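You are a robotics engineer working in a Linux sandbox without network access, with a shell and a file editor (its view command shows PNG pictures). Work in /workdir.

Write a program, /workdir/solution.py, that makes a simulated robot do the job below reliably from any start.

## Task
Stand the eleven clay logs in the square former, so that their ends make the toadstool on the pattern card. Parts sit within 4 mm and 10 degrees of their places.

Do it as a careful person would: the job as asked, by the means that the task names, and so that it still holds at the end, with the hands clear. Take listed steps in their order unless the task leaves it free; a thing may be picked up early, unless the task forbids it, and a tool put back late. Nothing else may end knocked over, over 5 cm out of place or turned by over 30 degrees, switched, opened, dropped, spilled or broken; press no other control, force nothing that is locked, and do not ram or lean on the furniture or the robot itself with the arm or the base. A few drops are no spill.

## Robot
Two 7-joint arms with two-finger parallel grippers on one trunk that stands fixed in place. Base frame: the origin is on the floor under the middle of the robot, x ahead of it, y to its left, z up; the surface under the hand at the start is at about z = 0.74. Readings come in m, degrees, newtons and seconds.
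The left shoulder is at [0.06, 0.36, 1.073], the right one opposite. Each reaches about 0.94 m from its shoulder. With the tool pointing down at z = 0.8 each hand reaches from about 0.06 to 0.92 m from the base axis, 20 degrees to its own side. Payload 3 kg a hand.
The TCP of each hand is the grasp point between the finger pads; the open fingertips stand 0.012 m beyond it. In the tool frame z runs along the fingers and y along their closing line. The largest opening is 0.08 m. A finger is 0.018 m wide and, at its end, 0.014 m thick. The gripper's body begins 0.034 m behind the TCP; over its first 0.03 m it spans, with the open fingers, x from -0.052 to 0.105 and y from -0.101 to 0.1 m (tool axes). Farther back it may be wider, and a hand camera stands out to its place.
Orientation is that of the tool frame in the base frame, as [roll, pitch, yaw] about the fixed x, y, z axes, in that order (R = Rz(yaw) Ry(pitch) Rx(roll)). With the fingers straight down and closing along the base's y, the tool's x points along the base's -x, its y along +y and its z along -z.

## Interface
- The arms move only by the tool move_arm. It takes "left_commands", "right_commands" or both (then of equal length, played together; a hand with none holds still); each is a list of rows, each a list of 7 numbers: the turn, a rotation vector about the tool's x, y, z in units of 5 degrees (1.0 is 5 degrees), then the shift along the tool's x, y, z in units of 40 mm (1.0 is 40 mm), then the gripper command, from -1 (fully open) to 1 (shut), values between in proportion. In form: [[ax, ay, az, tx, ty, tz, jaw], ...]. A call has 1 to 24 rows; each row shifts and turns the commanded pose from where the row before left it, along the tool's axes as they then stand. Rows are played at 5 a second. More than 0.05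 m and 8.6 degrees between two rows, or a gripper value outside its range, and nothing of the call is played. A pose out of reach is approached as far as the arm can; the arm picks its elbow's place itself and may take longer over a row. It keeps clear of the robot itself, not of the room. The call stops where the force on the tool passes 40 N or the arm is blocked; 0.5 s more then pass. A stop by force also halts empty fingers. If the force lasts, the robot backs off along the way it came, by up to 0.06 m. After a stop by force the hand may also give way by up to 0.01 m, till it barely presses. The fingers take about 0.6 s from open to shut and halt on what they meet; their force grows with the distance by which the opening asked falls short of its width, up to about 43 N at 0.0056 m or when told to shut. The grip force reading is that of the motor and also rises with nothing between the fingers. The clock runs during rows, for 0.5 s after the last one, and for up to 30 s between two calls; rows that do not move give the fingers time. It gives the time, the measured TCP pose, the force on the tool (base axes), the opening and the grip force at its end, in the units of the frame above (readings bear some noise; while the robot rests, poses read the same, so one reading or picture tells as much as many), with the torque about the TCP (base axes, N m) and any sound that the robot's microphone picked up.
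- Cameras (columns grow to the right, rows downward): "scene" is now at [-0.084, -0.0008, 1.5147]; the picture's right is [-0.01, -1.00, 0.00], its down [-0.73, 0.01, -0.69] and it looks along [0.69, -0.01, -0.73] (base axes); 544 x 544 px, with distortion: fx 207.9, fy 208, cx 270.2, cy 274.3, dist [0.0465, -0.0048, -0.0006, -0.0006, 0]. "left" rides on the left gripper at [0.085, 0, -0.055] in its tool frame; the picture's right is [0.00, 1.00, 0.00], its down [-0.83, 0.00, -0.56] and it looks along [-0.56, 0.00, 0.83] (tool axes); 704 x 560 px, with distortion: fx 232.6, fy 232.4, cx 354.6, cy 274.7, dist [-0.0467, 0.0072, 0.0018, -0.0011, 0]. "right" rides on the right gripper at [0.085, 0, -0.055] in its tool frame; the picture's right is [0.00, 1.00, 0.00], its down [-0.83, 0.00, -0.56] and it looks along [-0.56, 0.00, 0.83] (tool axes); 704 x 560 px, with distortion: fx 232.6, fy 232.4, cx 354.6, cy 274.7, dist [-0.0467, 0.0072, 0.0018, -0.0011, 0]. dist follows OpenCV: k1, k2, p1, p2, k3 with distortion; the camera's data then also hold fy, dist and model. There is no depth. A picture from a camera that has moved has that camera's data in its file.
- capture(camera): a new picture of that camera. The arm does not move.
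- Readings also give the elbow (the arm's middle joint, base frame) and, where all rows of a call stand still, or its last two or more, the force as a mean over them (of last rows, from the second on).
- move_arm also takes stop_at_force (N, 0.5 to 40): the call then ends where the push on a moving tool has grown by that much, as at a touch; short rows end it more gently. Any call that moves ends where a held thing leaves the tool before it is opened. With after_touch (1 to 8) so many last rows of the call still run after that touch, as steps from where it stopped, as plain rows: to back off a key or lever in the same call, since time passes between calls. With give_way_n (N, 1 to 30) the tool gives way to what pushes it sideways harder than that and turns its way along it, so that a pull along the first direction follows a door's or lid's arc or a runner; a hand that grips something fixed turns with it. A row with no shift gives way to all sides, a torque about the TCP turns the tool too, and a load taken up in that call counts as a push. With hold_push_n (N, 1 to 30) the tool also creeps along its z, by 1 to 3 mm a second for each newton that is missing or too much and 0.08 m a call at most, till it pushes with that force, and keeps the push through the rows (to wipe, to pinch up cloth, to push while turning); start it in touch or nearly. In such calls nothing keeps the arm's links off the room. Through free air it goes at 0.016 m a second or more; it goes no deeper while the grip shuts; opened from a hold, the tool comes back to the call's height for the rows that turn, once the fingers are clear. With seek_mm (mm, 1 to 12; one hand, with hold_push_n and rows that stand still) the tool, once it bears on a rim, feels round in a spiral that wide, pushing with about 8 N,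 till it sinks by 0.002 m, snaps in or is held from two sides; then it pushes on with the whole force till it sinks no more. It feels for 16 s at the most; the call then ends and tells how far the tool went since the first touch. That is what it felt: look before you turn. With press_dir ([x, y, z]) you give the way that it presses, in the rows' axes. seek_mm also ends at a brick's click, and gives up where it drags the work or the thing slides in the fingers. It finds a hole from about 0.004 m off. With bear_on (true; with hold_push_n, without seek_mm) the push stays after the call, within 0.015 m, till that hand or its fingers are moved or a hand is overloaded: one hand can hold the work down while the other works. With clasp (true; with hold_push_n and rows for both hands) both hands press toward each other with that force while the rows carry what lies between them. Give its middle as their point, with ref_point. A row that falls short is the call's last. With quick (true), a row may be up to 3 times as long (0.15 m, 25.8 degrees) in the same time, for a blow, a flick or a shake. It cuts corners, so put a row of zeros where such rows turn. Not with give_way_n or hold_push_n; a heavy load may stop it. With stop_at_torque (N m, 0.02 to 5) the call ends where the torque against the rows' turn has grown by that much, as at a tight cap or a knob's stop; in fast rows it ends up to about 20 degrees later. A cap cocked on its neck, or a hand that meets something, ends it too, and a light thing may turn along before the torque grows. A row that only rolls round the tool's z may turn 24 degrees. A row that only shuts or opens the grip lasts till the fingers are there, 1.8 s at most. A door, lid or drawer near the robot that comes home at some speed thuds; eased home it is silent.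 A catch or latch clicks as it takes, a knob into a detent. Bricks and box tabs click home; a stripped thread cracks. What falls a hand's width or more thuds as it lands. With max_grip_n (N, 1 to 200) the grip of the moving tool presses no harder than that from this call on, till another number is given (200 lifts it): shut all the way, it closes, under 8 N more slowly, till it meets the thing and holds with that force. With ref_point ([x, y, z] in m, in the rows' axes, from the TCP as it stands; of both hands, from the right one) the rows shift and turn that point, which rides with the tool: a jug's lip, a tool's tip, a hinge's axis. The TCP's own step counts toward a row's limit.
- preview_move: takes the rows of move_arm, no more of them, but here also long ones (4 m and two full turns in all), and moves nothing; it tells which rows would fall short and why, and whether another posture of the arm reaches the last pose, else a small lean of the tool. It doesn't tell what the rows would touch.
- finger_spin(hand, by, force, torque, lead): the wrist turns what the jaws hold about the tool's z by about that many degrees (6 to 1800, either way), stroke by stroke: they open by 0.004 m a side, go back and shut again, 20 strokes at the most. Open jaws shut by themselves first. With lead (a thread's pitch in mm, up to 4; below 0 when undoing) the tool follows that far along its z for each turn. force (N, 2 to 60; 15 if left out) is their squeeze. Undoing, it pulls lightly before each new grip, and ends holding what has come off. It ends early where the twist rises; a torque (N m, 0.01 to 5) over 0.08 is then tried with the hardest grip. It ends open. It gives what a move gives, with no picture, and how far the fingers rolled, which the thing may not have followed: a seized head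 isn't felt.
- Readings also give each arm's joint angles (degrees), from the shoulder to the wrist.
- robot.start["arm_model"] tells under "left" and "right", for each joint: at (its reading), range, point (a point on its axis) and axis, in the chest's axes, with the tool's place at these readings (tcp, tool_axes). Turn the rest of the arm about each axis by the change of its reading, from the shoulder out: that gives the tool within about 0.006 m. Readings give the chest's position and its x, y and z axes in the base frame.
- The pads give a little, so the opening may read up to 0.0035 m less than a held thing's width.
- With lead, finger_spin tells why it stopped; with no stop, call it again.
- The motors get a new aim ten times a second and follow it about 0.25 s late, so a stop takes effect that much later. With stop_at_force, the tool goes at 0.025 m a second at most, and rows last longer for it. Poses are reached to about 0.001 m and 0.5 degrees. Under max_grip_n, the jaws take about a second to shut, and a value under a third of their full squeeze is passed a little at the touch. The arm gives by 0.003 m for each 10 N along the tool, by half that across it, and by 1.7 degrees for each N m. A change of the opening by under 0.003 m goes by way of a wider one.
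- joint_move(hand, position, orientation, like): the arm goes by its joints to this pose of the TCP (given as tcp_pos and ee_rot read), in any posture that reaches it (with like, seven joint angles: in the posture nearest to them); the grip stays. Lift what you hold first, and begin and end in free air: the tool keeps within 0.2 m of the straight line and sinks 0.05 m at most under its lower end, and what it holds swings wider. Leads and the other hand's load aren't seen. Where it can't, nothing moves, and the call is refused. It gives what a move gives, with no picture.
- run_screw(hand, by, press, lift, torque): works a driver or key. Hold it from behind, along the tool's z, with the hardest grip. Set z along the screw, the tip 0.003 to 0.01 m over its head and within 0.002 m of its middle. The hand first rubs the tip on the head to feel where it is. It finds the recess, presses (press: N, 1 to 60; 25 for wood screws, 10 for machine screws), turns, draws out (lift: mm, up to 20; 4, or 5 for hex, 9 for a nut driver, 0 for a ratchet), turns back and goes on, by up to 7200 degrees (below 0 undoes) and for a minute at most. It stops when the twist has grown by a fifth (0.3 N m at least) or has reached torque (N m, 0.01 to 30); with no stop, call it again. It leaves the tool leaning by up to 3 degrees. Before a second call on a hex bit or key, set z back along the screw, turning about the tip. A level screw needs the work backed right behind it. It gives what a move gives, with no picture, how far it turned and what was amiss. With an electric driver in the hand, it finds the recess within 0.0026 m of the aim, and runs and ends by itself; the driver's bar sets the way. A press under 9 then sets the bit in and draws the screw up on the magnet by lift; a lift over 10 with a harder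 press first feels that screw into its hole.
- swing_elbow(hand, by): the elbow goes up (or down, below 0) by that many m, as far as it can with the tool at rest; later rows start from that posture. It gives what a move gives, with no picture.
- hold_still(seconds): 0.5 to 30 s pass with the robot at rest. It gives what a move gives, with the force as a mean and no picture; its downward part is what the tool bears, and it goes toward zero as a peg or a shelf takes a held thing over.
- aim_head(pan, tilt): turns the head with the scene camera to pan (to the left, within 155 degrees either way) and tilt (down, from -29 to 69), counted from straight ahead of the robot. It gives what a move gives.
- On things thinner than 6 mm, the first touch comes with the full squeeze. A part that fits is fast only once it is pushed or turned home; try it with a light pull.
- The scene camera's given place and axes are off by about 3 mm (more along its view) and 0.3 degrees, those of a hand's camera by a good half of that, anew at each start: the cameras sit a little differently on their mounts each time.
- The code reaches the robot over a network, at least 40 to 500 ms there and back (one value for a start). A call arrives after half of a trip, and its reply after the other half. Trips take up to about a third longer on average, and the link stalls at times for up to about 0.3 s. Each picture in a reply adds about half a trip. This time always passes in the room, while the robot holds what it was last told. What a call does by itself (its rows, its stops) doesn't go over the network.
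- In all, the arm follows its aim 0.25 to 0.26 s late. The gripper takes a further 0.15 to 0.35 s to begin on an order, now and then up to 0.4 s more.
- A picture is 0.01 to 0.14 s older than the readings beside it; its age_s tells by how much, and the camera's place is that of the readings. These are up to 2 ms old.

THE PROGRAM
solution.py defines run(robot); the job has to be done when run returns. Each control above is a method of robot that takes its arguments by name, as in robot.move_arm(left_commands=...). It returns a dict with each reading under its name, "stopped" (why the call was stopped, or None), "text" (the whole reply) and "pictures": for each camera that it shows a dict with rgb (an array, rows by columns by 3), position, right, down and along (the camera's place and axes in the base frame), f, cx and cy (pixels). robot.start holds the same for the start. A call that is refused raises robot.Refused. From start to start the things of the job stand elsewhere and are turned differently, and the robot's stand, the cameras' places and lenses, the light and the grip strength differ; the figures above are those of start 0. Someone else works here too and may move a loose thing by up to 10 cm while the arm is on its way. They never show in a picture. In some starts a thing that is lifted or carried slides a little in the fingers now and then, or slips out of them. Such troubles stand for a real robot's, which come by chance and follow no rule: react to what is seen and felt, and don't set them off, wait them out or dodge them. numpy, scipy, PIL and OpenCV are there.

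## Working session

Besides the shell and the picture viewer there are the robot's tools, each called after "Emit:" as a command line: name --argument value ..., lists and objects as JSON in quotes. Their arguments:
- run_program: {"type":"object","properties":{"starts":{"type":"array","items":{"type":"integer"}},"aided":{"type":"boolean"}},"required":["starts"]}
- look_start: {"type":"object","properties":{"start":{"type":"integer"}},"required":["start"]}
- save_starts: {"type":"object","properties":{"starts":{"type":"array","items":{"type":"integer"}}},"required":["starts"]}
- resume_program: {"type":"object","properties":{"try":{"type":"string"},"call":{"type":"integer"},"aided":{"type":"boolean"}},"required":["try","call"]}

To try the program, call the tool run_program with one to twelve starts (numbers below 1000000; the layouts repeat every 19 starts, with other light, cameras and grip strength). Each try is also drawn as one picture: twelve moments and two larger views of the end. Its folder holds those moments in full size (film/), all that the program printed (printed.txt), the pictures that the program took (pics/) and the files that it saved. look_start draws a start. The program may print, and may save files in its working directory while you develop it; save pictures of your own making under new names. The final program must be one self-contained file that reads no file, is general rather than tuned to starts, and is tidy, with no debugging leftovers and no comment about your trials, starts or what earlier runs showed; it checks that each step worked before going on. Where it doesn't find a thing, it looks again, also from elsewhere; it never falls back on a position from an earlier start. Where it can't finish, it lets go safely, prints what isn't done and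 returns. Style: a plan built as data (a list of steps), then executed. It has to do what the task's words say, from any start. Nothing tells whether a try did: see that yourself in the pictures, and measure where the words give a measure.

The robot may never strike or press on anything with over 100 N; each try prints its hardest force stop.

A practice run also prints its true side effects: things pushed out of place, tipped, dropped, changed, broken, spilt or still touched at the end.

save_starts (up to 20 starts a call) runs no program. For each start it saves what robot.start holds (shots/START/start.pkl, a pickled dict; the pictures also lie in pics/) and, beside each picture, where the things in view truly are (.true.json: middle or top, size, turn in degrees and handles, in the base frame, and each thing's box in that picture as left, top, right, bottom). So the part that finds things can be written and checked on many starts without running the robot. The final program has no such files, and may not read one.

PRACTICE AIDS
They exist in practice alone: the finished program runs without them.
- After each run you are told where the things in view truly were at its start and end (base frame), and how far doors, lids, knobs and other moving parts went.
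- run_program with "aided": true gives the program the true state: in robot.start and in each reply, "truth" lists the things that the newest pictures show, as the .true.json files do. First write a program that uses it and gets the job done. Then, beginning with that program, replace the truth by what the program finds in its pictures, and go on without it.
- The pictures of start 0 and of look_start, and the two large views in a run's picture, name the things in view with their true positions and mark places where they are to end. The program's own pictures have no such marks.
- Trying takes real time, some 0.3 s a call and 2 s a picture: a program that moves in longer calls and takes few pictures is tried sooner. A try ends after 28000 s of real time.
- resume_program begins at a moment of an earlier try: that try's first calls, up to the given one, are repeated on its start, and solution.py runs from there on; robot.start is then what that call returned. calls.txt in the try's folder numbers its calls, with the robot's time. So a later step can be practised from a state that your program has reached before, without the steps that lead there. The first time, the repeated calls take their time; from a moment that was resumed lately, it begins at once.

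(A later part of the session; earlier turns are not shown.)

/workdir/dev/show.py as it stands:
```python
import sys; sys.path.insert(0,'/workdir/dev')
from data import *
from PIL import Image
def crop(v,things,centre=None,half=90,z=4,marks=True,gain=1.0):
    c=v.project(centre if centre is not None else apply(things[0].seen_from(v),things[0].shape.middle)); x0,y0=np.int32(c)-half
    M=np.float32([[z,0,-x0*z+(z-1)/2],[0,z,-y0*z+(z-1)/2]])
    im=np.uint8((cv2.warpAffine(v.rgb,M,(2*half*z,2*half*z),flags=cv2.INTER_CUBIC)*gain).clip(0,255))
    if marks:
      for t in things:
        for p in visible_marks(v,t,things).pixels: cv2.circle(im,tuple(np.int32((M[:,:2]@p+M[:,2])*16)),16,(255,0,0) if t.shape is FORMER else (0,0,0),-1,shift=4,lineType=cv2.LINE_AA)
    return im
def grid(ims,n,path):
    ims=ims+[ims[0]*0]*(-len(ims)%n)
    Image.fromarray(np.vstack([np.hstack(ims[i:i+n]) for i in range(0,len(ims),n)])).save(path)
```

```bash
cd /workdir; cat src/60_plan.py
```

```text
# ---------------------------------------------------------------- choosing grips and ways

GRIP_DEPTH = 7 * MM
LOG_TOPS = FLOOR + LOG_HEIGHT
CARRY = TABLE + LOG_TOPS + LOG_HEIGHT + FINGERTIP + 6 * MM
PITCHES = np.radians([0, -7, 7, -14, 14, -22, 22, -30, 30, -38, -45])
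RELAY_COST = 9


def hand_boxes(opening):
    """The hand as boxes in the tool frame: their middles and their half sizes."""
    half = opening / MM / 2
    fingers = np.array([[(-9, half, -4), (9, half + 15, 12)], [(-10, half + 3, -14), (10, half + 23, -4)],
                        [(-11, half + 6, -34), (11, half + 31, -14)]])
    body = [[(-35, -102, -110), (35, 102, -34)], [(-53, -30, -110), (60, 30, -34)], [(60, -30, -110), (100, 30, -52)],
            [(60, -30, -110), (107, 30, -60)], [(-70, -70, -300), (70, 70, -110)]]
    boxes = np.concatenate([fingers, fingers * (1, -1, 1), body]) * MM
    return boxes.mean(1), np.ptp(boxes, axis=1) / 2


def hand_depth(downs, opening):
    """How far the hand reaches beyond its grasp point in each of these directions of the tool frame."""
    middles, halves = hand_boxes(opening)
    return (downs @ middles.T + np.abs(downs) @ halves.T).max(-1)


def furniture(card, block):
    """Points on the tall things: the card with its stand, the pin block with its pins, and the card behind that."""
    across, up = np.meshgrid(np.linspace(-0.5, 0.5, 36) * CARD_WIDTH, np.linspace(0, CARD_LENGTH, 26))
    face = on_card(across.ravel(), up.ravel())
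    sides = face[np.abs(face[:, 1]) > CARD_WIDTH / 2 - 1 * MM]
    stand = np.vstack([face] + [sides + (back, 0, 0) for back in np.arange(0.015, 0.19, 0.015)])
    clouds = [apply(card.pose, stand)]
    if block:
        pins = stacked(band(square(1) * (0.056, 0.008), -1 * MM, 1, 8 * MM), *np.linspace(0, PIN_HEIGHT, 11))
        aside = np.sign(block.pose[1, 3] - card.pose[1, 3]) * (CARD_WIDTH / 2 - 0.07)
        clouds += [apply(block.pose, np.vstack([BLOCK.skin, pins])), face + (card.pose[0, 3], block.pose[1, 3] + aside, TABLE)]
    return np.vstack(clouds)


class Room:
    """What a hand has to keep clear of, as points, each with a berth of its own."""

    def __init__(self, fixed, things):
        self.points = np.vstack([fixed] + [apply(thing.pose, thing.shape.skin) for thing in things])
        self.berths = np.where(np.arange(len(self.points)) < len(fixed), 5 * MM, 0)

    def clearance(self, arm, pose, opening):
        middles, halves = hand_boxes(opening)
        points = apply(inverse(pose), self.points)
        near = (np.abs(points[:, :2]) < 0.125).all(1) & (points[:, 2] < 0.03)
        gaps = (np.abs(points[near, None] - middles) - halves).max(2).min(1) - self.berths[near]
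        wrist = arm.wrist(pose)
        at_wrist = min(np.linalg.norm(self.points - wrist, axis=1).min(), wrist[2] - TABLE) - WRIST_RADIUS
        return min(gaps.min(initial=1), at_wrist, pose[2, 3] - hand_depth(-pose[2, :3], opening) - TABLE + 3 * MM)


@dataclass(eq=False)
class Hold:
    """A way for an arm to hold a log: the tool's pose in the log's frame, and the width between the pads."""
    tool: np.ndarray
    width: float
    cost: float
    firm: bool = False
    arm: Arm = None


@dataclass(eq=False)
class Shift:
    """A move on the table: the hold, the way the log is put down, the way it comes to rest, and the holds for then."""
    hold: Hold
    put: np.ndarray
    rest: np.ndarray
    then: list


def for_arms(holds, arms):
    return [replace(hold, arm=arm) for hold in holds for arm in arms]


def pinch(outline, angle, low, high):
    """What pads that close along this angle take of an outline, between two distances to the left of its origin.

    Gives the middle along the closing line, the width, and the angle of friction that the grip needs.
    """
    ring = np.linspace(outline, np.roll(outline, -1, 0), 150).reshape(-1, 2)
    along, left = (ring @ turn(UP * angle)[:2, :2]).T
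    inside, wider = (np.abs(left - (low + high) / 2) < (high - low) / 2 + extra for extra in (0, 1.5 * MM))
    if not inside.any():
        return 0.0, 0.0, math.inf
    ends = np.array([along[inside].min(), along[inside].max()])
    slope = np.abs(ends - (along[wider].min(), along[wider].max())).max() / (1.5 * MM)
    one, other = (left[inside & (np.abs(along - end) < 0.15 * MM)] for end in ends)
    return ends.mean(), np.ptp(ends), math.atan(slope) + math.atan2(np.abs(one[:, None] - other).min(), np.ptp(ends))


def upright_holds(shape):
    """Holds from above on a standing log: the flat grips, and less sure ones that only friction keeps."""
    def at(angle, left):
        return pinch(shape.outline, angle, left - PAD_HALF, left + PAD_HALF)

    grips = [(angle * DEG, (np.array(point) * MM - shape.home) @ level((angle + 90) * DEG)[:2], rank * 1.5, True)
             for rank, (angle, *point) in enumerate(GRIPS[shape.name])]
    for angle in angles(180, 12):
        cost, left = min((at(angle, left)[2] / (5 * DEG) + abs(left) / (6 * MM), left) for left in np.arange(-15, 16, 3) * MM)
        if cost < 4.5:
            grips.append((angle, left, 4 + cost, False))
    holds = []
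    for angle, left, cost, firm in grips:
        middle, width, _ = at(angle, left)
        tip = turn(UP * angle) @ (middle, left, LOG_HEIGHT - GRIP_DEPTH)
        for heading, pitch in itertools.product((angle - 90 * DEG, angle + 90 * DEG), PITCHES):
            centring = firm * level(heading) * math.sin(pitch) * 10 * MM  # a leaning pad touches with its lower corner
            holds.append(Hold(tool_pose(tip + centring, heading, pitch) @ pose_of(position=-UP * FINGERTIP), width,
                              cost + abs(pitch) / (8 * DEG), firm))
    return holds


def both_ways(pad, closing, fingers, width, cost):
    """The two holds that have the middle of their pads here, with the camera on either side."""
    return [Hold(pose_of(np.c_[np.cross(axis, fingers), axis, fingers], pad - fingers * (FINGERTIP - PAD_END)), width, cost)
            for axis in (closing, -closing)]


def holds_across(shape):
    """Holds from the side, near an end of the log and with the hand leaning towards that end."""
    holds = []
    for angle in np.r_[angles(360, 15), facings(shape.outline) + math.pi / 2]:
        closing, inward = level(angle), level(angle + math.pi / 2)
        depths = shape.outline @ inward[:2]
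        for depth in np.arange(depths.max() - 2 * MM, depths.min() + 6 * MM, -2.5 * MM):
            middle, width, friction = pinch(shape.outline, angle, depth - 23 * MM, depth - 3 * MM)
            for lean, end in itertools.product(np.radians([0, 16, 32, 38, 45, 52, 58]), (1, -1)) if friction < 28 * DEG else ():
                pad = (closing * middle + inward * (depth - PAD_END * (math.cos(lean) + math.sin(lean)))
                       + UP * (LOG_HEIGHT / 2 + end * (LOG_HEIGHT / 2 - GRIP_DEPTH)))
                holds += both_ways(pad, closing, inward * math.cos(lean) - UP * end * math.sin(lean), width,
                                   (friction / (8 * DEG)) ** 2 + (depths.max() - depth) / (8 * MM))
    return holds


def holds_by_ends(shape):
    holds, face = [], band(shape.outline, 0.5 * MM, 1, 1.5 * MM)
    for angle, back, left in itertools.product(angles(360, 10), np.array([0, 3, 6, 9, 12]) * MM, np.array([-6, 0, 6]) * MM):
        covered = (np.abs(face @ turn(UP * angle)[:2, :2] - (-back, left)) < PAD_HALF).all(1).sum()
        if covered > 12:
            holds += both_ways(turn(UP * angle) @ (-back, left, LOG_HEIGHT / 2), UP, level(angle), LOG_HEIGHT, 40 / covered)
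    return holds


class Turning:
    """How to stand up a log that has fallen over, by putting it down turned and taking it anew."""

    def __init__(self, shape, arms):
        self.shape, self.arms, self.holds = shape, arms, holds_across(shape) + holds_by_ends(shape)
        poses, ends, falls = map(np.array, zip(*shape.rests))
        self.efforts = self.effort(poses)
        to_go = np.where(np.arange(len(poses)) == 0, 0, math.inf)
        for _ in range(5):
            ahead = self.efforts + falls / (4 * MM) + np.max([np.roll(to_go[ends], by) for by in (-1, 0, 1)], axis=0)
            ahead[:, 0] = self.efforts[:, 0]
            self.best_put, self.onward = ahead.argmin(1), ahead.min(1) + [hold.cost for hold in self.holds]
            to_go[1:] = RELAY_COST + (self.efforts[:, 1:] + self.onward[:, None]).min(0)

    def effort(self, poses):
        """For each hold and each pose of the log over a floor at height 0: how hard it is to have the hand there."""
        rows = []
        for hold in self.holds:
            tools = poses[:, 2] @ hold.tool
            clear = tools[:, 3] - hand_depth(-tools[:, :3], hold.width + 14 * MM) > 1.5 * MM
            lean = np.arccos(-tools[:, 2].clip(-1, 1))
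            rows.append(np.where(clear & (lean < 62 * DEG), 2 * (lean / (45 * DEG)) ** 2 + 8 * np.abs(tools[:, 1]), math.inf))
        return np.array(rows)

    def shifts(self, pose):
        """The moves that can be made with the log at this pose, each with its cost up to the standing log."""
        costs, followers = self.effort(raised(pose, -TABLE)[None])[:, 0] + self.onward, cache(self.followers)
        for index in np.flatnonzero(costs < math.inf):
            put, end, _ = self.shape.rests[self.best_put[index]]
            for hold in for_arms([self.holds[index]], self.arms):
                yield costs[index], Shift(hold, put, self.shape.rests[end][0], followers(end))

    def followers(self, rest):
        costs = self.efforts[:, rest] + self.onward
        best = np.argsort(costs)[:6] if rest else []
        return for_arms([replace(self.holds[index], cost=costs[index] - costs.min()) for index in best], self.arms)


def rough_shifts(log, arms):
    """Moves with a hold from above at any heading, in which the log turns as it likes: they only get it out of a corner."""
    put, corners = log.shape.set_down(log.pose[:3, :3]), apply(log.pose, log.shape.corners)
    for heading, pitch, depth in itertools.product(angles(360, 15), PITCHES[::2], (GRIP_DEPTH, 2 * GRIP_DEPTH)):
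        tool = tool_pose((*middle_of(log)[:2], corners[:, 2].max() - depth), heading, pitch)
        across = apply(inverse(tool), corners)[:, 1]
        tool = inverse(log.pose) @ tool @ pose_of(position=(0, (across.min() + across.max()) / 2, -FINGERTIP))
        for hold in for_arms([Hold(tool, np.ptp(across), 0)], arms):
            yield 80 + abs(pitch) / (8 * DEG) - depth / (2 * MM), Shift(hold, put, put, [])


def cost_at(hold, log_pose, room):
    """What it costs to use the hold on a log at this pose, and the opening that the fingers have room for there."""
    tool = log_pose @ hold.tool
    strain = max(hold.arm.strain(raised(tool, by)) for by in (0, 70 * MM))
    if strain < math.inf:
        for cost, gap, margin in ((0, 7 * MM, 4 * MM), (0.7, 4 * MM, 2.5 * MM), (2.5, 2.5 * MM, 1.2 * MM)):
            opening = min(hold.width + 2 * gap, MAX_OPENING)
            if room.clearance(hold.arm, tool, opening) > margin:
                return strain + cost, opening
    return math.inf, 0.0


def cheapest(options, extra=lambda option: 0, limit=math.inf):
    """Of (cost, option) pairs the cheapest under the limit, with an extra cost that is only reckoned where it matters."""
    best = (math.inf, None)
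    for cost, option in sorted(options, key=lambda pair: pair[0]):
        if cost >= min(best[0], limit):
            break
        best = min(best, (cost + extra(option), option), key=lambda pair: pair[0])
    return best


def free_way(arm, start, goal, room, load=None):
    """Poses that lead to the goal: up, across and down, by a detour towards the robot where that is needed."""
    def over(pose, height, pull):
        inward = unit(np.array([0.4, 0.12 * arm.side, pose[2, 3]]) - pose[:3, 3])
        return shifted(raised(pose, max(height - pose[2, 3], 0)), inward * pull)

    def clearance(pose):
        return min(room.clearance(arm, pose, arm.asked_opening),
                   load.shape.gaps(pose @ load.pose, room.points).min() - 5 * MM if load else math.inf)

    def risk(way):
        return sum((arm.strain(pose) == math.inf) + 100 * max(3 * MM - clearance(pose), 0) / MM
                   for pose in arm.course(way[0], way[1:-1], 25 * MM)[1:-1])

    detours = ((CARRY, 0), (CARRY, 0.04), (CARRY, 0.09), (CARRY + 0.04, 0.09), (CARRY + 0.09, 0.16))
    return cheapest(((0.1 * rank, [over(start, CARRY, 0), over(start, *detour), over(goal, *detour), over(goal, CARRY, 0), goal])
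                     for rank, detour in enumerate(detours)), risk)[1]


def viewpoints(arm, point, room):
    """Up to four poses from which the hand's camera sees the point closely: a steep one, and others from well apart."""
    sight = apply(arm.mount.pose, UP * 0.16)
    poses = [tool_pose(point, heading, pitch) @ pose_of(position=-sight)
             for pitch in np.radians([-30, -15, 0]) for heading in angles(360, 20)]
    poses = [pose for pose in poses if arm.strain(pose) < 1.5 and room.clearance(arm, pose, MAX_OPENING) > 10 * MM]
    eyes, chosen = np.array([apply(pose, arm.mount.pose[:3, 3]) for pose in poses]), [0][:len(poses)]
    while len(chosen) < min(len(poses), 4):
        chosen.append(np.linalg.norm(eyes[:, None] - eyes[chosen], axis=2).min(1).argmax())
    return sorted((poses[index] for index in chosen), key=arm.heading)
```

```bash
cd /workdir; cat src/70_job.py
```

```text
# ---------------------------------------------------------------- what is known, and how it is found out

FOUND, SURE = 0.45, 0.65  # the share of a thing's edges that the pictures bear out
NOTHING = 1 * MM  # an opening of shut fingers with nothing between them

# Where the right hand looks from (x, y, z, heading, pitch); the left hand mirrors it. Each round looks from elsewhere.
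LOOKOUTS = [
    [(0.52, -0.33, 1.0, 0, 0), (0.58, -0.19, 0.94, -40, -15), (0.64, -0.10, 0.93, 60, -20), (0.56, -0.08, 0.96, 5, 10)],
    [(0.46, -0.25, 0.97, -30, -20), (0.44, -0.08, 0.96, 30, -20), (0.62, -0.02, 0.96, -20, -10), (0.64, -0.24, 0.97, 15, -15)],
]
PARKED = (0.57, -0.55, 1.02, 0, 0)


class Trouble(Exception):
    """A step did not work, and is to be planned again from what is known now."""


def lookout(arm, x, y, z, heading, pitch):
    return tool_pose((x, -arm.side * y, z), -arm.side * heading * DEG, pitch * DEG)


class Bench:
    """The things on the table, as far as the hands' cameras have shown them."""

    def __init__(self, robot):
        self.arms = [Arm(robot, hand) for hand in HANDS]
        self.rounds = itertools.cycle(LOOKOUTS)
        self.card = self.furniture = self.former = self.busy = self.holder = self.held = None
        self.logs, self.lost = {}, {}
        self.facing_chosen = False

    def home(self, name, offset=(0, 0), height=FLOOR):
        return self.former.pose @ flat_pose(*(SHAPES[name].home + offset), height, 0)

    def over_former(self, log):
        return np.abs(apply(inverse(self.former.pose), middle_of(log))[:2]).max() < OUTER

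    def packed(self, log):
        return stands(log) and self.over_former(log)

    def near_home(self, name, shift, rotation):
        return name in self.logs and not apart(self.home(name), self.logs[name].pose, shift, rotation)

    def in_cell(self, name):
        return self.near_home(name, 6 * MM, 15 * DEG) and self.logs[name].pose[2, 3] < TABLE + FLOOR + 2.5 * MM

    def strays(self):
        return [name for name, log in self.logs.items() if self.over_former(log) and not self.in_cell(name)]

    def things(self):
        return [thing for thing in (self.former, self.held, *self.logs.values()) if thing]

    def room(self, without=None):
        return Room(self.furniture, [self.former] + [log for name, log in self.logs.items() if name != without])

    def before_card(self, points):
        behind, aside = np.moveaxis((points - self.card.pose[:2, 3]) @ self.card.pose[:2, :2], -1, 0)
        return behind < np.where(np.abs(aside) < CARD_WIDTH / 2, 0, 0.1)

    def forget(self, name):
        if name in self.logs:
            self.lost[name] = self.logs.pop(name)

    # Moving the hands

    def move(self, arm, *poses, **options):
        reached = arm.move(*poses, **options)
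        if self.held and self.holder.opening < NOTHING:
            log, self.held = self.held, None
            self.lost[log.shape.name] = Thing(log.shape, self.holder.pose @ log.pose)
            raise Trouble(f"the {log.shape.name} log slipped out of the fingers")
        return reached

    def load(self, arm):
        return self.held if arm is self.holder else None

    def open_unless_holding(self, arm):
        if not self.load(arm):
            arm.asked_opening = MAX_OPENING

    def go_to(self, arm, goal):
        way = free_way(arm, arm.aim, goal, self.room(), self.load(arm)) if self.former else [goal]
        return self.move(arm, *way, rest=3)

    def park(self, arm):
        goal = lookout(arm, *PARKED)
        self.go_to(arm, goal)
        if apart(arm.pose, goal, 50 * MM, math.inf):
            raise Trouble(f"the {arm.hand} hand did not get out of the way")
        if arm.twist > 30 * DEG:
            arm.untwist()

    def use(self, arm):
        """Only one arm is over the table at a time."""
        for other in self.arms:
            if other is not arm and self.busy in (other, None):
                self.park(other)
        self.busy = arm
        if arm.twist > 100 * DEG and not self.held:
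            self.park(arm)

    def travel(self, arm, goal):
        self.use(arm)
        arrived = self.go_to(arm, goal)
        if not arrived and not arm.stopped:
            self.park(arm)
            arrived = self.go_to(arm, goal)
        if not arrived:
            raise Trouble(f"the {arm.hand} hand did not arrive")

    # Looking

    def look_around(self):
        views, places = [], next(self.rounds)
        for arm in sorted(self.arms, key=lambda arm: arm is not self.busy):
            self.use(arm)
            self.open_unless_holding(arm)
            for place in places:
                self.go_to(arm, lookout(arm, *place))
                views.append(arm.look())
        return views

    def look_at(self, spot):
        """Close views of a spot on the table from several sides; what is known there is measured again."""
        point, room, views = np.r_[spot[:2], TABLE + 25 * MM], self.room(), []
        options = [(arm, viewpoints(arm, point, room)) for arm in self.arms]
        arm, poses = max(options, key=lambda pair: np.std([pose[:2, 3] for pose in pair[1]] or [0], axis=0).sum()
                         + 0.01 * (pair[0] is self.busy) + 0.05 * pair[0].side * spot[1])
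        for pose in poses:
            self.use(arm)
            self.open_unless_holding(arm)
            self.go_to(arm, pose)
            views.append(arm.look())
        self.review(views)
        return views

    def survey(self):
        views = self.look_around()
        evidence = Evidence(views, WORKSPACE, 4 * MM)
        card_match, card_poses = evidence.search(card_probes(), angles(13, 2, -12))[0]
        if card_match < 0.6:
            raise Trouble("the pattern card is not to be seen")
        self.card = Thing(CARD, card_poses[0])
        block_match, block_poses = evidence.search(block_probes(), angles(180, 10))[0]
        block, former = Thing(BLOCK, block_poses[0]), self.search_former(views, WORKSPACE)
        fit([self.card, block], views, (), (12, 8, 5, 3))
        fit([former], views, (), (5, 3, 1.5), calibrate=True)
        if former.score < 0.35:
            raise Trouble("the former is not to be seen")
        self.former, self.furniture = former, furniture(self.card, block if block_match > 0.45 else None)
        for names in (["yellow", "brown", "cream", "dark green", "light green"], list(SHAPES)):
            self.logs = find_standing(names, views, [former], self.before_card)
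            fit(self.things(), views, (), (6, 4, 2.5, 1.5), calibrate=True)
        for name, shape in SHAPES.items():
            if self.logs.setdefault(name, Thing(shape, former.pose)).score < 0.5:
                self.forget(name)

    def search_former(self, views, area, facing=0.0):
        places = Evidence(views, area, 4 * MM).search(former_probes(), facing + angles(45, 6, -45), 3, self.before_card)
        return best_former([poses[0] for _, poses in places], views, [self.held] if self.held else [], (14, 8, 5, 3))

    def check_former(self, views):
        """Measure the former again, and look for it if it is gone; the logs in it go along."""
        before = self.former.pose
        found = best_former([before], views, self.things(), (7, 4, 2.5))
        if found.score < FOUND:
            around = before[:2, 3] + np.array([(-0.2, -0.2), (0.2, 0.2)])
            found = max(found, self.search_former(views, around, yaw_of(before)), key=lambda thing: thing.score)
        left_the_spot = found.score < 0.35
        if left_the_spot:
            found = self.search_former(self.look_around(), WORKSPACE, yaw_of(before))
            if found.score < 0.35:
                raise Trouble("the former is not to be seen")
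        inside = [log for log in (*self.logs.values(), *self.lost.values()) if self.over_former(log)]
        for log in inside:
            log.pose = found.pose @ inverse(before) @ log.pose
        self.former = found
        if left_the_spot or apart(before, found.pose, 6 * MM, 6 * DEG):
            self.facing_chosen &= bool(inside)
            raise Trouble("the former has been moved")

    def measure(self, log, views, closely):
        """The log as the views show it, about where it was; closely, or when in doubt, with other guesses too."""
        others = self.things() + [other for other in self.lost.values() if self.packed(other)]
        if self.packed(log):
            steps = [*stacked(square(2.2 * MM), 0), *(UP * rise * MM for rise in (0, 4, 8, 13, 22) if len(views) > 1)]
            method, guesses = best_packed, [shifted(self.home(log.shape.name), step) for step in steps]
        elif abs(apply(log.pose, log.shape.corners)[:, 2].min() - TABLE) < 0.01 * MM:
            method, guesses = best_fit, [log.pose @ flat_pose(0, 0, 0, yaw) for yaw in angles(360, 30, 30) if stands(log)]
        else:
            method, guesses = partial(best_fit, doubt=LOOSE), []
        found = method(log.shape, [log.pose], views, others)
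        if guesses and (closely or found.score < SURE):
            other = method(log.shape, guesses, views, others)
            found = other if other.score > found.score + 0.03 else found
        return found

    def review(self, views, closely=None):
        """Measure again what the views show well, and forget the logs that are not where they were."""
        def shown(thing):
            near = [view for view in views if np.linalg.norm(view.eye - thing.pose[:3, 3]) < 0.3]
            return sum(share_seen(view, thing, self.things()) for view in near) > 0.3

        if shown(self.former):
            self.check_former(views)
        for name, log in list(self.logs.items()):
            if name == closely or shown(log) and (len(views) > 1 or not self.over_former(log)):
                found = self.measure(log, views, name == closely)
                if found.score < FOUND:
                    self.forget(name)
                else:
                    self.logs[name] = found

    def identify(self, colour, spot, views):
        """Tells whether a lost log of this colour is at the spot, in whatever way it has come to lie."""
        lost = [log for log in self.lost.values() if log.shape.colour == colour and len(views) > 1]
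        fits = [self.measure(log, views, True) for log in lost
                if self.packed(log) and np.linalg.norm(log.pose[:2, 3] - spot[:2]) < FLANGE]
        if lost and all(log.score < SURE for log in fits):
            hull = Hull(colour, spot, views, self.things())
            fits += [fit_anyhow(log.shape, hull, views, self.things()) for log in lost if hull.strength > 0.15]
        for log in sorted(fits, key=lambda log: -log.score):
            if log.score > FOUND and all(other.shape.gaps(other.pose, middle_of(log)[None]) > 0 for other in self.logs.values()):
                self.logs[log.shape.name] = log
                del self.lost[log.shape.name]
                return True
        return False

    def patches(self, colour, views, last):
        """Spots where the views show the colour and no known log explains it, the likeliest first."""
        def allowed(points):
            unexplained = [np.linalg.norm(points - middle_of(log)[:2], axis=-1) > 20 * MM
                           for log in self.logs.values() if log.shape.colour == colour]
            return np.all([self.before_card(points), np.abs(points[..., 1] - self.card.pose[1, 3]) < 0.47, *unexplained], axis=0)

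        evidence, spots = Evidence(views, WORKSPACE, 4 * MM), []
        places = [(match, poses[0][:2, 3]) for height in (8 * MM, 24 * MM)
                  for match, poses in evidence.search(patch_probes(colour, height), [0], 5, allowed) if match > 0.25]
        for _, spot in sorted(places, key=lambda place: 2 * np.linalg.norm(place[1] - last) - place[0]):
            if all(np.linalg.norm(spot - other) > 30 * MM for other in spots):
                spots.append(spot)
        return spots[:3]

    def find_lost(self):
        """Look for a lost log where it was last, then around there, then all over the table."""
        name, log = next(iter(self.lost.items()))
        colour, last = log.shape.colour, self.former.pose[:2, 3] if self.over_former(log) else middle_of(log)[:2]
        views = self.look_at(last)
        if self.identify(colour, last, views):
            return
        for look in (lambda: views, self.look_around):
            if any(self.identify(colour, spot, self.look_at(spot)) for spot in self.patches(colour, look(), last)):
                return
        raise Trouble(f"the {name} log is not to be seen")

    def check_held(self, view):
        """Measure the log in the fingers, where it may have slid or swung. Tells whether it has not swung."""
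        def best(swings, doubt):
            pads = pose_of(position=UP * PAD_END)
            trials = [self.held.moved(shifted(pads @ pose_of(turn((0, swing, 0))) @ inverse(pads) @ self.held.pose,
                                              -view.tool[2, :3] * slide * MM)) for swing in swings for slide in (0, 2, 4, 6)]
            for trial in trials:
                fit([trial], [view], self.things(), (4, 2.5, 1.5), doubt)
            return max(trials, key=lambda trial: trial.score)

        straight, swung = best([0], IN_FINGERS), best([-3 * DEG, 3 * DEG], SWUNG)
        found = swung if swung.score > straight.score + 0.05 else straight
        self.held = found if found.score > FOUND else self.held.moved(self.held.pose)
        return lean_of(inverse(straight.pose) @ found.pose) < 2 * DEG
```

```bash
cd /workdir; cat src/80_work.py; cat dev/t_log.py
```

```text
# ---------------------------------------------------------------- handling the logs

SQUEEZE = 20
UPRIGHT = np.eye(4)


def alike(one, other):
    return one.arm is other.arm and not apart(one.tool, other.tool, 6 * MM, 10 * DEG)


class Job(Bench):
    def __init__(self, robot):
        super().__init__(robot)
        self.holds = {name: for_arms(upright_holds(shape), self.arms) for name, shape in SHAPES.items()}
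        self.turning = cache(lambda name: Turning(SHAPES[name], self.arms))
        self.tried = {name: [] for name in SHAPES}
        self.entries, self.presses = Counter(), Counter()
        self.shift = None
        self.approved = False

    # Choosing

    def room_to_pick(self, name):
        return self.room(without=name if stands(self.logs[name]) else None)

    def costs(self, name, pose, room):
        """What each hold costs on the log at this pose. One that has been tried on it before costs more."""
        return cache(lambda hold: cost_at(hold, pose, room)[0] + 0.7 * sum(alike(hold, other) for other in self.tried[name]) ** 2)

    def picking(self, name):
        return self.costs(name, self.logs[name].pose, self.room_to_pick(name))

    def placing(self, name):
        cost = self.costs(name, self.home(name, height=FLOOR + 8 * MM), Room(self.furniture, [self.former]))
        return lambda hold: cost(hold) + 15 * (not hold.firm)

    def route(self, name):
        """The cost of the best way for a standing log into the former, its hold there, and whether that can pick it too."""
        holds, picking, placing = [(hold.cost, hold) for hold in self.holds[name]], self.picking(name), self.placing(name)
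        placed, hold = cheapest(holds, placing)
        relayed = RELAY_COST + cheapest(holds, picking)[0] + placed
        cost, direct = cheapest(holds, lambda hold: picking(hold) + placing(hold), relayed)
        return (cost, direct, True) if cost < relayed else (relayed, hold, False)

    def choose_facing(self):
        """The former is square, so the picture may face any of its sides: take the one that suits the arms."""
        start, options = self.former.pose, []
        for yaw in angles(360, 90):
            self.former.pose = start @ flat_pose(0, 0, 0, yaw)
            cost = sum(min(self.route(name)[0], 60) for name, log in self.logs.items() if stands(log))
            options.append((cost - 3 * self.former.pose[0, 1], self.former.pose))
        self.former.pose, self.facing_chosen = cheapest(options)[1], True

    def free_spot(self, shift, start, room):
        """A free place on the table where the hold can put the log down and a following one can take it up."""
        def way(spot):
            step, rotation = np.linalg.norm(difference(start, spot @ shift.put), axis=1)
            return shift.hold.arm.strain(spot @ shift.put @ shift.hold.tool) + 5 * step + 0.2 * rotation

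        def use(spot):
            onward = cheapest([(hold.cost, hold) for hold in shift.then], lambda hold: cost_at(hold, spot @ shift.rest, room)[0])
            return (onward[0] if shift.then else 0) + cost_at(shift.hold, spot @ shift.put, room)[0]

        places = itertools.product(np.arange(0.46, 0.73, 0.025), self.card.pose[1, 3] + np.arange(-0.18, 0.19, 0.03))
        spots = [flat_pose(*place, TABLE, yaw) for place in places
                 if np.linalg.norm(room.points[:, :2] - place, axis=1).min() > 0.06 for yaw in angles(360, 30)]
        return cheapest(((way(spot), spot) for spot in spots), use)[1]

    def entry(self, shape, gap):
        """The least offset from its place at which a log passes the logs in the former by this gap."""
        skins = [apply(log.pose, log.shape.skin) for log in self.logs.values() if self.over_former(log)]
        points = np.vstack([np.zeros(3), *skins])
        offsets = [level(angle)[:2] * radius * MM for radius in range(17) for angle in angles(360, 15)]
        return min(offsets, key=lambda offset: 0.1 * np.linalg.norm(offset)
                   - min(shape.gaps(self.home(shape.name, offset), points).min(), gap))

    # Taking and letting go

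    def pick(self, name, shift):
        hold, arm, expected = shift.hold, shift.hold.arm, self.logs[name].pose
        tool, self.approved = expected @ hold.tool, False
        self.use(arm)
        arm.asked_opening = cost_at(hold, expected, self.room_to_pick(name))[1]
        hover = max(25 * MM, TABLE + LOG_TOPS + 8 * MM - tool[2, 3] + hand_depth(-tool[2, :3], arm.asked_opening))
        self.tried[name].append(hold)
        self.travel(arm, raised(tool, hover))
        self.review([arm.look()], closely=name)
        if self.lost or apart(expected, self.logs[name].pose, 6 * MM, 10 * DEG):
            raise Trouble(f"the {next(iter(self.lost), name)} log is not as it was")
        log = self.logs[name]
        tool = log.pose @ hold.tool
        if self.room_to_pick(name).clearance(arm, tool, arm.asked_opening) < 0.5 * MM:
            raise Trouble(f"the fingers have no room at the {name} log")
        if arm.move(raised(tool, hover - 13 * MM), tool, stop_at_force=5):
            arm.settle(tool, 1 * MM, stop_at_force=5)
        if apart(arm.pose, tool, 3 * MM, 3 * DEG):
            self.back_off(arm, name, f"the fingers met something at the {name} log")
        miss = difference(hold.tool, inverse(log.pose) @ arm.pose)[0] @ hold.tool[:3, :3]
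        opening = arm.asked_opening
        arm.set_opening(0, max_grip_n=SQUEEZE)
        if not max(hold.width - 3.2 * MM if hold.firm else hold.width / 2, NOTHING) < arm.opening < hold.width + 2.5 * MM:
            arm.set_opening(opening)
            self.back_off(arm, name, f"the {name} log is not as wide in the fingers as it should be")
        del self.logs[name]
        self.held = Thing(log.shape, shifted(inverse(hold.tool), -miss * (1, 0, 1)), held=True)
        self.holder, self.shift = arm, shift

    def back_off(self, arm, name, why):
        arm.move(raised(arm.aim, 40 * MM))
        self.forget(name)
        raise Trouble(why)

    def let_go(self, resting):
        """Open the fingers a little, lift the hand off the log, and see how it stands."""
        arm, name = self.holder, self.held.shape.name
        arm.set_opening(arm.opening + 7 * MM)
        self.logs[name], self.held = Thing(SHAPES[name], resting), None
        if self.shift.hold not in self.holds[name]:
            arm.move(raised(arm.aim, 50 * MM))
            return self.forget(name)
        arm.move(raised(arm.aim, 20 * MM), rest=0)
        arm.asked_opening = MAX_OPENING
        arm.move(raised(arm.aim, 15 * MM), rest=4)
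        return self.review([arm.look()], closely=name)

    def put_down(self, spot):
        arm, put = self.holder, spot @ self.shift.put
        self.travel(arm, raised(put, LOG_TOPS) @ inverse(self.held.pose))
        self.check_held(arm.look())
        tool = put @ inverse(self.held.pose)
        if self.move(arm, raised(tool, 4 * MM), stop_at_force=4):
            self.move(arm, raised(tool, -3 * MM), step=1 * MM, stop_at_force=2)
        elif arm.pose[2, 3] > tool[2, 3] + 10 * MM:
            self.furniture = np.vstack([self.furniture, spot[:3, 3]])
            raise Trouble("something is in the way on the table")
        self.let_go(spot @ self.shift.rest)

    def put_aside(self):
        spot = self.free_spot(self.shift, self.holder.pose @ self.held.pose, self.room())
        if spot is None:
            raise Trouble("there is no free place on the table")
        self.put_down(spot)

    def let_down(self):
        """The last resort: lower the log where the hand is, and let go when it touches."""
        arm = self.holder
        self.move(arm, raised(arm.aim, TABLE - arm.aim[2, 3]), stop_at_force=4)
        self.let_go(arm.pose @ self.held.pose)

    def move_on_table(self, name, then=()):
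        """Take a log and put it down in a free place, a step nearer to standing. Tells whether there was a way."""
        log, picking, room = self.logs[name], self.picking(name), self.room(without=name)
        shifts = ([(hold.cost, Shift(hold, UPRIGHT, UPRIGHT, then)) for hold in self.holds[name]] if stands(log)
                  else [*self.turning(name).shifts(log.pose), *rough_shifts(log, self.arms)])
        for _ in range(12):
            shift = cheapest(shifts, lambda shift: picking(shift.hold))[1]
            if not shift:
                break
            hold, spot = shift.hold, self.free_spot(shift, log.pose, room)
            if spot is not None:
                take, put = log.pose @ hold.tool, spot @ shift.put @ hold.tool
                self.use(hold.arm)
                if hold.arm.can_follow(free_way(hold.arm, hold.arm.aim, take, room) + free_way(hold.arm, take, put, room)):
                    self.pick(name, shift)
                    self.put_down(spot)
                    return True
            shifts = [(cost, other) for cost, other in shifts if not alike(other.hold, hold)]
        return False

    def make_room(self, names):
        """Move away the nearest log that crowds one of these."""
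        points = np.vstack([apply(self.logs[name].pose, SHAPES[name].skin) for name in names])
        gaps = {name: log.shape.gaps(log.pose, points).min() for name, log in self.logs.items() if name not in names}
        if not any(self.move_on_table(name) for name in sorted(gaps, key=gaps.get) if gaps[name] < 35 * MM):
            raise Trouble(f"no grip reaches the {names[0]} log")

    # In the former

    def set_in(self):
        """Lower the held log past its neighbours' tops well clear of them, slide it inward, and lower it past the rim."""
        arm, shape, name = self.holder, self.held.shape, self.held.shape.name
        setbacks = min(self.entries[name], 2)
        self.entries[name] += 1
        entry = self.entry(shape, (5 + setbacks) * MM)
        corners, wall = shape.outline + shape.home, INNER - (1.2 + 0.3 * setbacks) * MM
        off_walls = (wall - corners.max(0)).clip(max=0) - (wall + corners.min(0)).clip(max=0)

        def tool(offset, height):
            return self.home(name, offset, height) @ inverse(self.held.pose)

        def look():
            view = arm.look()
            straight = self.check_held(view)
            self.check_former([view])
            if self.held.score < FOUND or (not straight and setbacks < 2):
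                raise Trouble(f"the {name} log has moved in the fingers")

        def lower(what, *poses, **options):
            if not self.move(arm, *poses, stop_at_force=3, **options):
                for other in [other for other, log in self.logs.items() if self.over_former(log)][-1:]:
                    self.forget(other)
                raise Trouble(f"the {name} log met {what}")

        self.travel(arm, tool(entry, LOG_TOPS + 8 * MM))
        look()
        lower("something above the rim", tool(entry, LOG_TOPS + 3 * MM), tool(entry, RIM + 4 * MM),
              tool(off_walls, RIM + 4 * MM), step=3 * MM, rest=3)
        look()
        lower("the rim", tool(off_walls, RIM + 3 * MM))
        arm.settle(tool(off_walls, RIM + 3 * MM), 0.7 * MM, stop_at_force=3)
        lower("the rim", tool(off_walls, RIM - 4 * MM), step=1.2 * MM, rest=0)
        room = self.room()
        height = next((height for height in np.arange(FLOOR - 0.5 * MM, RIM - 8 * MM, 0.5 * MM)
                       if all(room.clearance(arm, tool((0, 0), height), arm.opening + gap) > 1 * MM for gap in (0, 7 * MM))),
                      RIM - 8 * MM)
        seat = tool((0, 0), height)
        self.move(arm, tool((0, 0), RIM - 8 * MM), seat, step=2 * MM, stop_at_force=3)
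        if arm.pose[2, 3] > seat[2, 3] + 2.5 * MM:
            self.move(arm, seat, step=1.5 * MM, stop_at_force=8)
        self.let_go(self.home(name))
        if not self.near_home(name, 2.5 * MM, 6 * DEG) or self.logs[name].score < 0.75:
            self.forget(name)

    def press_home(self, name):
        """With shut fingertips on its top, press a log down to the floor and draw it towards its place."""
        self.presses[name] += 1
        self.approved = False
        pose, room = raised(self.logs[name].pose, GRIP_DEPTH), self.room()
        hold = cheapest(((hold.cost, replace(hold, width=0)) for hold in self.holds[name]),
                        lambda hold: cost_at(hold, raised(pose, 10 * MM), room)[0])[1]
        if not hold:
            raise Trouble(f"no hand reaches the top of the {name} log")
        arm, tool, seat = hold.arm, pose @ hold.tool, raised(self.home(name), GRIP_DEPTH) @ hold.tool
        self.use(arm)
        arm.asked_opening = 0
        self.travel(arm, raised(tool, 12 * MM))
        arm.move(raised(tool, seat[2, 3] - tool[2, 3] - 2 * MM), step=1.5 * MM, stop_at_force=10)
        arm.move(shifted(arm.aim, (seat - tool)[:3, 3] * (1, 1, 0)), step=1 * MM, stop_at_force=12)
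        arm.move(raised(arm.aim, 20 * MM))
        self.forget(name)

    # The steps of the plan

    def clear_former(self):
        strays = sorted(self.strays(), key=lambda name: -middle_of(self.logs[name])[2])
        if self.near_home(strays[0], RIM - FLOOR - 4 * MM, 12 * DEG) and self.presses[strays[0]] < 2:
            self.press_home(strays[0])
        elif not any(self.move_on_table(name) for name in strays):
            self.make_room(strays)

    def advance(self, name):
        """Put the log into the former if one hold can do it, or else make the next move on the way there."""
        _, hold, direct = self.route(name) if stands(self.logs[name]) else (0, None, False)
        if direct:
            self.pick(name, Shift(hold, UPRIGHT, UPRIGHT, [hold]))
            self.set_in()
        elif stands(self.logs[name]) and not hold:
            raise Trouble(f"no hand reaches the place of the {name} log")
        elif not self.move_on_table(name, [hold] if hold else []):
            self.make_room([name])

    def inspect(self):
        """Measure the whole picture from several sides, and press home a log that is out by much."""
        self.look_at(self.former.pose[:2, 3])
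        if self.lost or self.strays():
            return
        worst = max(SHAPES, key=lambda name: np.linalg.norm(difference(self.home(name), self.logs[name].pose)[0]))
        if not self.near_home(worst, 3.4 * MM, math.inf) and self.presses[worst] < 2:
            return self.press_home(worst)
        off = [name for name in SHAPES if not self.near_home(name, 4 * MM, 10 * DEG)]
        if off:
            raise Trouble("out of place: " + ", ".join(off))
        self.approved = True

    def withdraw(self):
        for arm in [self.busy] if self.busy else self.arms:
            self.open_unless_holding(arm)
            self.park(arm)
        self.busy = None


# ---------------------------------------------------------------- the plan

# From the middle outward, so that each log has an open side to come in from.
ORDER = ["brown", "large red", "cream", "small red", "medium red", "small blue", "large blue",
         "dark green", "light green", "yellow", "curved blue"]


@dataclass(frozen=True)
class Step:
    aim: str
    done: Callable
    act: Callable
    tries: int


def make_plan(job):
    return [
        Step("have no log in the fingers", lambda: not job.held, job.put_aside, 4),
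        Step("find the card and the former", lambda: job.former is not None, job.survey, 4),
        Step("know where every log is", lambda: not job.lost, job.find_lost, 3),
        Step("choose the side that the picture faces", lambda: job.facing_chosen, job.choose_facing, 1),
        Step("have no stray log in the former", lambda: not job.strays(), job.clear_former, 4),
        *(Step(f"stand the {name} log in its place", partial(job.in_cell, name), partial(job.advance, name), 9) for name in ORDER),
        Step("check the finished picture", lambda: job.approved, job.inspect, 2),
        Step("take the hands clear", lambda: job.busy is None, job.withdraw, 3),
    ]


def execute(plan, refused, most_acts=150):
    """Work on the first step that is not done, so that what gets undone is done again, till a step has failed too often."""
    failures = Counter()
    for _ in range(most_acts):
        step = next((step for step in plan if not step.done()), None)
        if step is None or failures[step] == step.tries:
            break
        try:
            step.act()
        except (Trouble, refused) as trouble:
            failures[step] += 1
            print(f"Trying to {step.aim}: {trouble}.")
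        if step.done():
            failures[step] = 0


def run(robot):
    job = Job(robot)
    plan = make_plan(job)
    execute(plan, robot.Refused)
    for step in (plan[0], replace(plan[0], act=job.let_down), plan[-1]):
        execute([step], robot.Refused)
    undone = [step.aim for step in plan if not step.done()]
    print("Not done: " + "; ".join(undone) + "." if undone else "The toadstool stands in the former.")

# ------------- development logging
import pickle, time, traceback, sys
LOG=[]; STATE={}; LINES=[]; _print=print
def print(*a):
    LINES.append(' '.join(map(str,a)))
    if a and str(a[0]).startswith(('Trying','!','Not done','The toad')): LINES[-1]='#%d '%STATE['spy'].n+LINES[-1]; _print(LINES[-1].replace('Trying to ','').replace('stand the ','').replace(' log in its place',''))
def _true(t):
    if 'former' in t['name']: return flat_pose(*t['centre'][:2],TABLE,t['yaw']*DEG)
    s=SHAPES[t['name'][:-9]]; mid=(s.outline.max(0)+s.outline.min(0))/2
    return flat_pose(*t['centre'][:2],t['centre'][2]-0.02,t['yaw']*DEG)@flat_pose(-mid[0],-mid[1],0,0)
def _d(a,b,per=360):
    s,r=difference(a,b); s=s@a[:3,:3]; r=r@a[:3,:3]; r[2]=wrap(r[2],per*DEG)
    return '(%.1f %.1f %.1f|%.1f %.1f %.1f)'%(*(s*1e3),*(r/DEG))
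class Spy:
    def __init__(s,robot): s.r=robot; s.start=robot.start; s.Refused=robot.Refused; s.n=0; s.truth={}
    def move_arm(s,**k):
        s.n+=1; r=s.r.move_arm(**k); h='left' if 'left_commands' in k else 'right'
        LOG.append(('move',s.n,h,r[h+'_tcp_pos'],r[h+'_ee_rot'],r[h+'_grip_width'],r[h+'_wrist_force'],r[h+'_torque'],r['stopped'],r['time'],r[h+'_joint angles']))
        snd=[l for l in r['text'].split('\n') if 'sound' in l or 'thud' in l]
        if r['stopped'] or snd: print('   #%d'%s.n,'STOP',str(r['stopped']).replace('the force on the tool changed by as much as was asked; the commanded pose now lies on the row\'s line, as far along as the tool got','touch'),r[h+'_tcp_pos'],r[h+'_wrist_force'],snd)
        return r
    def capture(s,**k):
        s.n+=1; r=s.r.capture(**k); s.truth={t['name'].replace(' clay log',''):t for t in r.get('truth',[])}; return r
    def joint_move(s,**k):
        s.n+=1; r=s.r.joint_move(**k); h=k['hand']; print('   #%d joint_move'%s.n,h,[e[10] for e in LOG if e[0]=='move' and e[2]==h][-1],r[h+'_joint angles'],r[h+'_tcp_pos'],r['stopped']); return r
    def preview_move(s,**k):
        s.n+=1; r=s.r.preview_move(**k); print('   #%d preview'%s.n,len(list(k.values())[0]),r['text'][:400]); return r
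def _wrap(cls,name,after=None,before=None):
    f=getattr(cls,name)
    def g(self,*a,**k):
        if before: before(self,*a,**k)
        r=f(self,*a,**k)
        if after: after(self,r,*a,**k)
        return r
    setattr(cls,name,g)
def _cmp(name,pose,per=360):
    t=STATE['spy'].truth.get(name)
    if not t: return ''
    if t['tilt']>8: return 'centre %s tilt %d vs %.0f'%(np.round((apply(pose,SHAPES[name].middle)-t['centre'])*1e3,1),t['tilt'],lean_of(pose)/DEG)
    return _d(_true(t),pose,per)+(' tilt%d'%t['tilt'] if t['tilt'] else '')
def _look(arm,view):
    job=STATE['job']; spy=STATE['spy']
    LOG.append(('look',spy.n,arm.hand,arm.pose,arm.opening,arm.mount.pose,arm.mount.stated,spy.truth,job.former and job.former.pose,job.held and (job.held.shape.name,job.held.pose),{n:l.pose for n,l in job.logs.items()},sys._getframe(2).f_code.co_name))
N=lambda:'#%d'%STATE['spy'].n
_wrap(Arm,'look',_look)
_wrap(Job,'__init__',lambda job,r,*a: STATE.update(job=job))
_wrap(Job,'survey',lambda job,r,*a,**k: (LOG.append(('room',job.card.pose,job.furniture)),print(N(),'survey',[np.round(a.mount.pose[:3,3]*1e3,1).tolist() for a in job.arms],round(job.former.score,2),{n:round(float(l.score),2) for n,l in job.logs.items() if l.score<0.7},list(job.lost))))
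def _pick0(job,name,shift):
    h=shift.hold; T=job.logs[name].pose@h.tool
    print(N(),'pick',name,h.arm.hand,'firm' if h.firm else 'rough','cost %.1f pitch %.0f roll %.0f'%(h.cost,math.asin(T[2,0])/DEG,math.asin(T[2,1])/DEG),'w %.1f'%(h.width*1e3),'closing',np.round(h.tool[:3,1],2),'put lean %.0f'%(lean_of(shift.put)/DEG),'put pitch %.0f'%(math.asin((shift.put@h.tool)[2,0])/DEG))
_wrap(Job,'pick',before=_pick0,after=lambda job,r,name,shift: print('   width %.1f'%(shift.hold.arm.opening*1e3),_d(inverse(shift.hold.tool),job.held.pose)))
_wrap(Job,'measure',lambda job,r,log,views,closely: (closely or r.score<0.6 or len(views)>1 and job.over_former(r)) and print('  ',N(),'measure',log.shape.name,len(views),'%.2f'%r.score,'err',_cmp(log.shape.name,r.pose),('at '+_d(job.home(log.shape.name),r.pose)) if job.over_former(r) else ''))
_wrap(Job,'forget',before=lambda job,name: print('  ',N(),'forget',name,sys._getframe(2).f_code.co_name))
def _id0(job,*a): STATE['lost']=set(job.lost); STATE['t']=time.process_time()
_wrap(Job,'identify',lambda job,r,colour,spot,views: print(N(),'identify',colour,np.round(spot,3),len(views),r,'%.0fs'%(time.process_time()-STATE['t']),*['%s %.2f %s'%(n,job.logs[n].score,_cmp(n,job.logs[n].pose)) for n in STATE['lost']-set(job.lost)]),_id0)
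_wrap(Job,'press_home',before=lambda job,name: print('! press',name,_d(job.home(name),job.logs[name].pose)))
def _held0(job,view,*a): STATE['h0']=job.held.pose
_wrap(Job,'check_held',lambda job,r,view,*a: print('  ',N(),'held %.2f'%job.held.score,'' if r else 'SWUNG','change',_d(STATE['h0'],job.held.pose),'err',_cmp(job.held.shape.name,view.tool@job.held.pose),'at',_d(job.home(job.held.shape.name),view.tool@job.held.pose)),_held0)
_wrap(Job,'check_former',lambda job,r,views: print('      former %.2f'%job.former.score,_cmp('square cane former',job.former.pose,90)))
def _after_set(job,r):
    T=STATE['spy'].truth
    print('      true:',*['%s %s%s'%(n[:7],_d(job.home(n),_true(T[n])).replace('.0','').replace(' 0 0','').replace('|0 0',''),'T%d'%T[n]['tilt'] if T[n]['tilt'] else '') for n,l in {**job.logs,**job.lost}.items() if job.over_former(l) and n in T])
_wrap(Job,'set_in',_after_set)
_run=run
def run(robot):
    spy=STATE['spy']=Spy(robot)
    try: _run(spy)
    except Exception: traceback.print_exc(file=sys.stdout)
    finally:
        pickle.dump(LOG,open('log.pkl','wb')); open('log.txt','w').write('\n'.join(LINES)+'\n')
```

```bash
cd /workdir; grep -n -i "dark green\|survey" runs/026_start77/log.txt | head -60; cat dev/replay.py
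```

```text
1:#18 survey [[87.0, -0.8, -59.7], [83.9, -0.2, -54.7]] 0.72 {} []
117:#210 pick dark green left firm cost 0.0 pitch -30 roll 0 w 12.0 closing [0. 1. 0.] put lean 0 put pitch -30
120:   #214 measure dark green 1 0.77 err (2.5 -0.3 -0.0|0.0 0.0 -179.3) 
128:   #228 measure dark green 1 0.91 err (3.7 -0.5 0.0|0.0 -0.0 -179.4) at (0.4 -0.4 0.0|-0.0 0.0 0.7)
148:   #252 forget dark green lower
162:   #269 measure dark green 4 0.68 err (2.9 0.5 -0.4|-1.5 -0.5 178.0) at (-0.6 0.1 -0.4|-0.3 0.9 1.1)
163:#269 identify dark green [ 0.577 -0.188] 4 True 1s dark green 0.68 (2.9 0.5 -0.4|-1.5 -0.5 178.0)
172:   #280 forget dark green lower
186:   #297 measure dark green 4 0.76 err (-0.0 -0.2 0.5|-0.3 -0.3 179.4) at (2.8 0.0 0.5|-0.2 0.2 0.5)
187:#297 identify dark green [ 0.578 -0.188] 4 True 1s dark green 0.76 (-0.0 -0.2 0.5|-0.3 -0.3 179.4)
195:   #306 forget dark green lower
209:   #323 measure dark green 4 0.71 err (-0.3 0.2 -0.1|-0.9 -0.5 178.2) at (2.6 0.6 -0.1|-0.4 0.6 2.3)
210:#323 identify dark green [ 0.577 -0.188] 4 True 1s dark green 0.71 (-0.3 0.2 -0.1|-0.9 -0.5 178.2)
218:   #331 forget dark green lower
232:   #348 measure dark green 4 0.74 err (-0.2 0.1 0.1|-1.0 -0.8 179.3) at (2.2 0.6 0.1|-0.5 0.6 3.3)
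233:#348 identify dark green [ 0.577 -0.188] 4 True 1s dark green 0.74 (-0.2 0.1 0.1|-1.0 -0.8 179.3)
242:   #359 forget dark green lower
256:   #376 measure dark green 4 0.69 err (0.1 -0.1 0.2|-1.4 -0.7 179.2) at (2.2 0.7 0.2|-0.5 0.9 3.3)
257:#376 identify dark green [ 0.578 -0.188] 4 True 1s dark green 0.69 (0.1 -0.1 0.2|-1.4 -0.7 179.2)
266:   #387 forget dark green lower
280:   #404 measure dark green 4 0.77 err (-0.0 -0.4 0.0|-1.3 -0.4 179.2) at (2.7 0.2 0.0|-0.3 0.8 1.3)
281:#404 identify dark green [ 0.578 -0.188] 4 True 1s dark green 0.77 (-0.0 -0.4 0.0|-1.3 -0.4 179.2)
290:   #416 forget dark green lower
304:   #433 measure dark green 4 0.74 err (-0.5 0.3 -0.0|-1.5 -1.0 178.9) at (2.7 0.6 -0.0|-0.6 0.9 3.0)
305:#433 identify dark green [ 0.578 -0.188] 4 True 1s dark green 0.74 (-0.5 0.3 -0.0|-1.5 -1.0 178.9)
312:   #441 forget dark green lower
326:   #458 measure dark green 4 0.73 err (-0.9 -0.2 0.1|-1.3 -0.5 179.9) at (3.0 1.0 0.1|-0.4 0.8 4.0)
327:#458 identify dark green [ 0.577 -0.188] 4 True 1s dark green 0.73 (-0.9 -0.2 0.1|-1.3 -0.5 179.9)
import sys,json,os; sys.path.insert(0,'/workdir/dev')
from show import *
import functools
@functools.cache
def load(run):
    d=glob.glob(f'/workdir/runs/{run}')[0]; L=pickle.load(open(d+'/log.pkl','rb')); return d,L
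def look(run,n):
    d,L=load(run); e=[e for e in L if e[0]=='look' and e[1]==n][0]
    return mk(d,e)
def mk(d,e):
    _,n,hand,pose,opening,mount,stated,truth,former,held,logs,tag=e
    files=[f[:-4] for f in sorted(glob.glob(d+'/pics/*.png')) if '/000_' not in f and 'scene' not in f]; f=files[[q[1] for q in load(d.split('/')[-1])[1] if q[0]=='look'].index(n)]; pic=json.load(open(f+'.json')); pic['rgb']=np.array(Image.open(f+'.png').convert('RGB'))
    m=Mount(stated); m.pose=mount
    v=View(pic,pose,m,opening); v.truth=truth; v.tag=tag; v.n=n
    v.former=None if former is None else Thing(FORMER,former); v.held=held and Thing(SHAPES[held[0]],held[1],True); v.logs={n:Thing(SHAPES[n],p) for n,p in logs.items()}
    v.things=[t for t in (v.former,v.held,*v.logs.values()) if t]
    return v
def full(v,things=(),z=2,gain=1.2):
    im=np.uint8((cv2.resize(v.rgb,None,fx=z,fy=z,interpolation=cv2.INTER_CUBIC)*gain).clip(0,255))
    for t in things:
        for p in visible_marks(v,t,things).pixels: cv2.circle(im,tuple(np.int32(((p+.5)*z-.5)*16)),12,(255,0,255),-1,shift=4,lineType=cv2.LINE_AA)
    return im[:int(470*z)]
def tpose(t):
    if 'former' in t['name']: return flat_pose(*t['centre'][:2],TABLE,t['yaw']*DEG)
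    s=SHAPES[t['name'][:-9]]; mid=(s.outline.max(0)+s.outline.min(0))/2
    return flat_pose(*t['centre'][:2],t['centre'][2]-0.02,t['yaw']*DEG)@flat_pose(-mid[0],-mid[1],0,0)
def dd(a,b,per=360):
    s,r=difference(a,b); s=s@a[:3,:3]; r=r@a[:3,:3]; r[2]=wrap(r[2],per*DEG)
    return np.r_[s*1e3,r/DEG]
def looks(pat,keep=lambda e:True):
    for d in sorted(glob.glob(f'/workdir/runs/{pat}')):
        if not os.path.exists(d+'/log.pkl'): continue
        d,L=load(d.split('/')[-1])
        for e in L:
            if e[0]=='look' and keep(e): v=mk(d,e); v.run=d.split('/')[-1]; yield v
np.set_printoptions(precision=2,suppress=True,linewidth=200)
```

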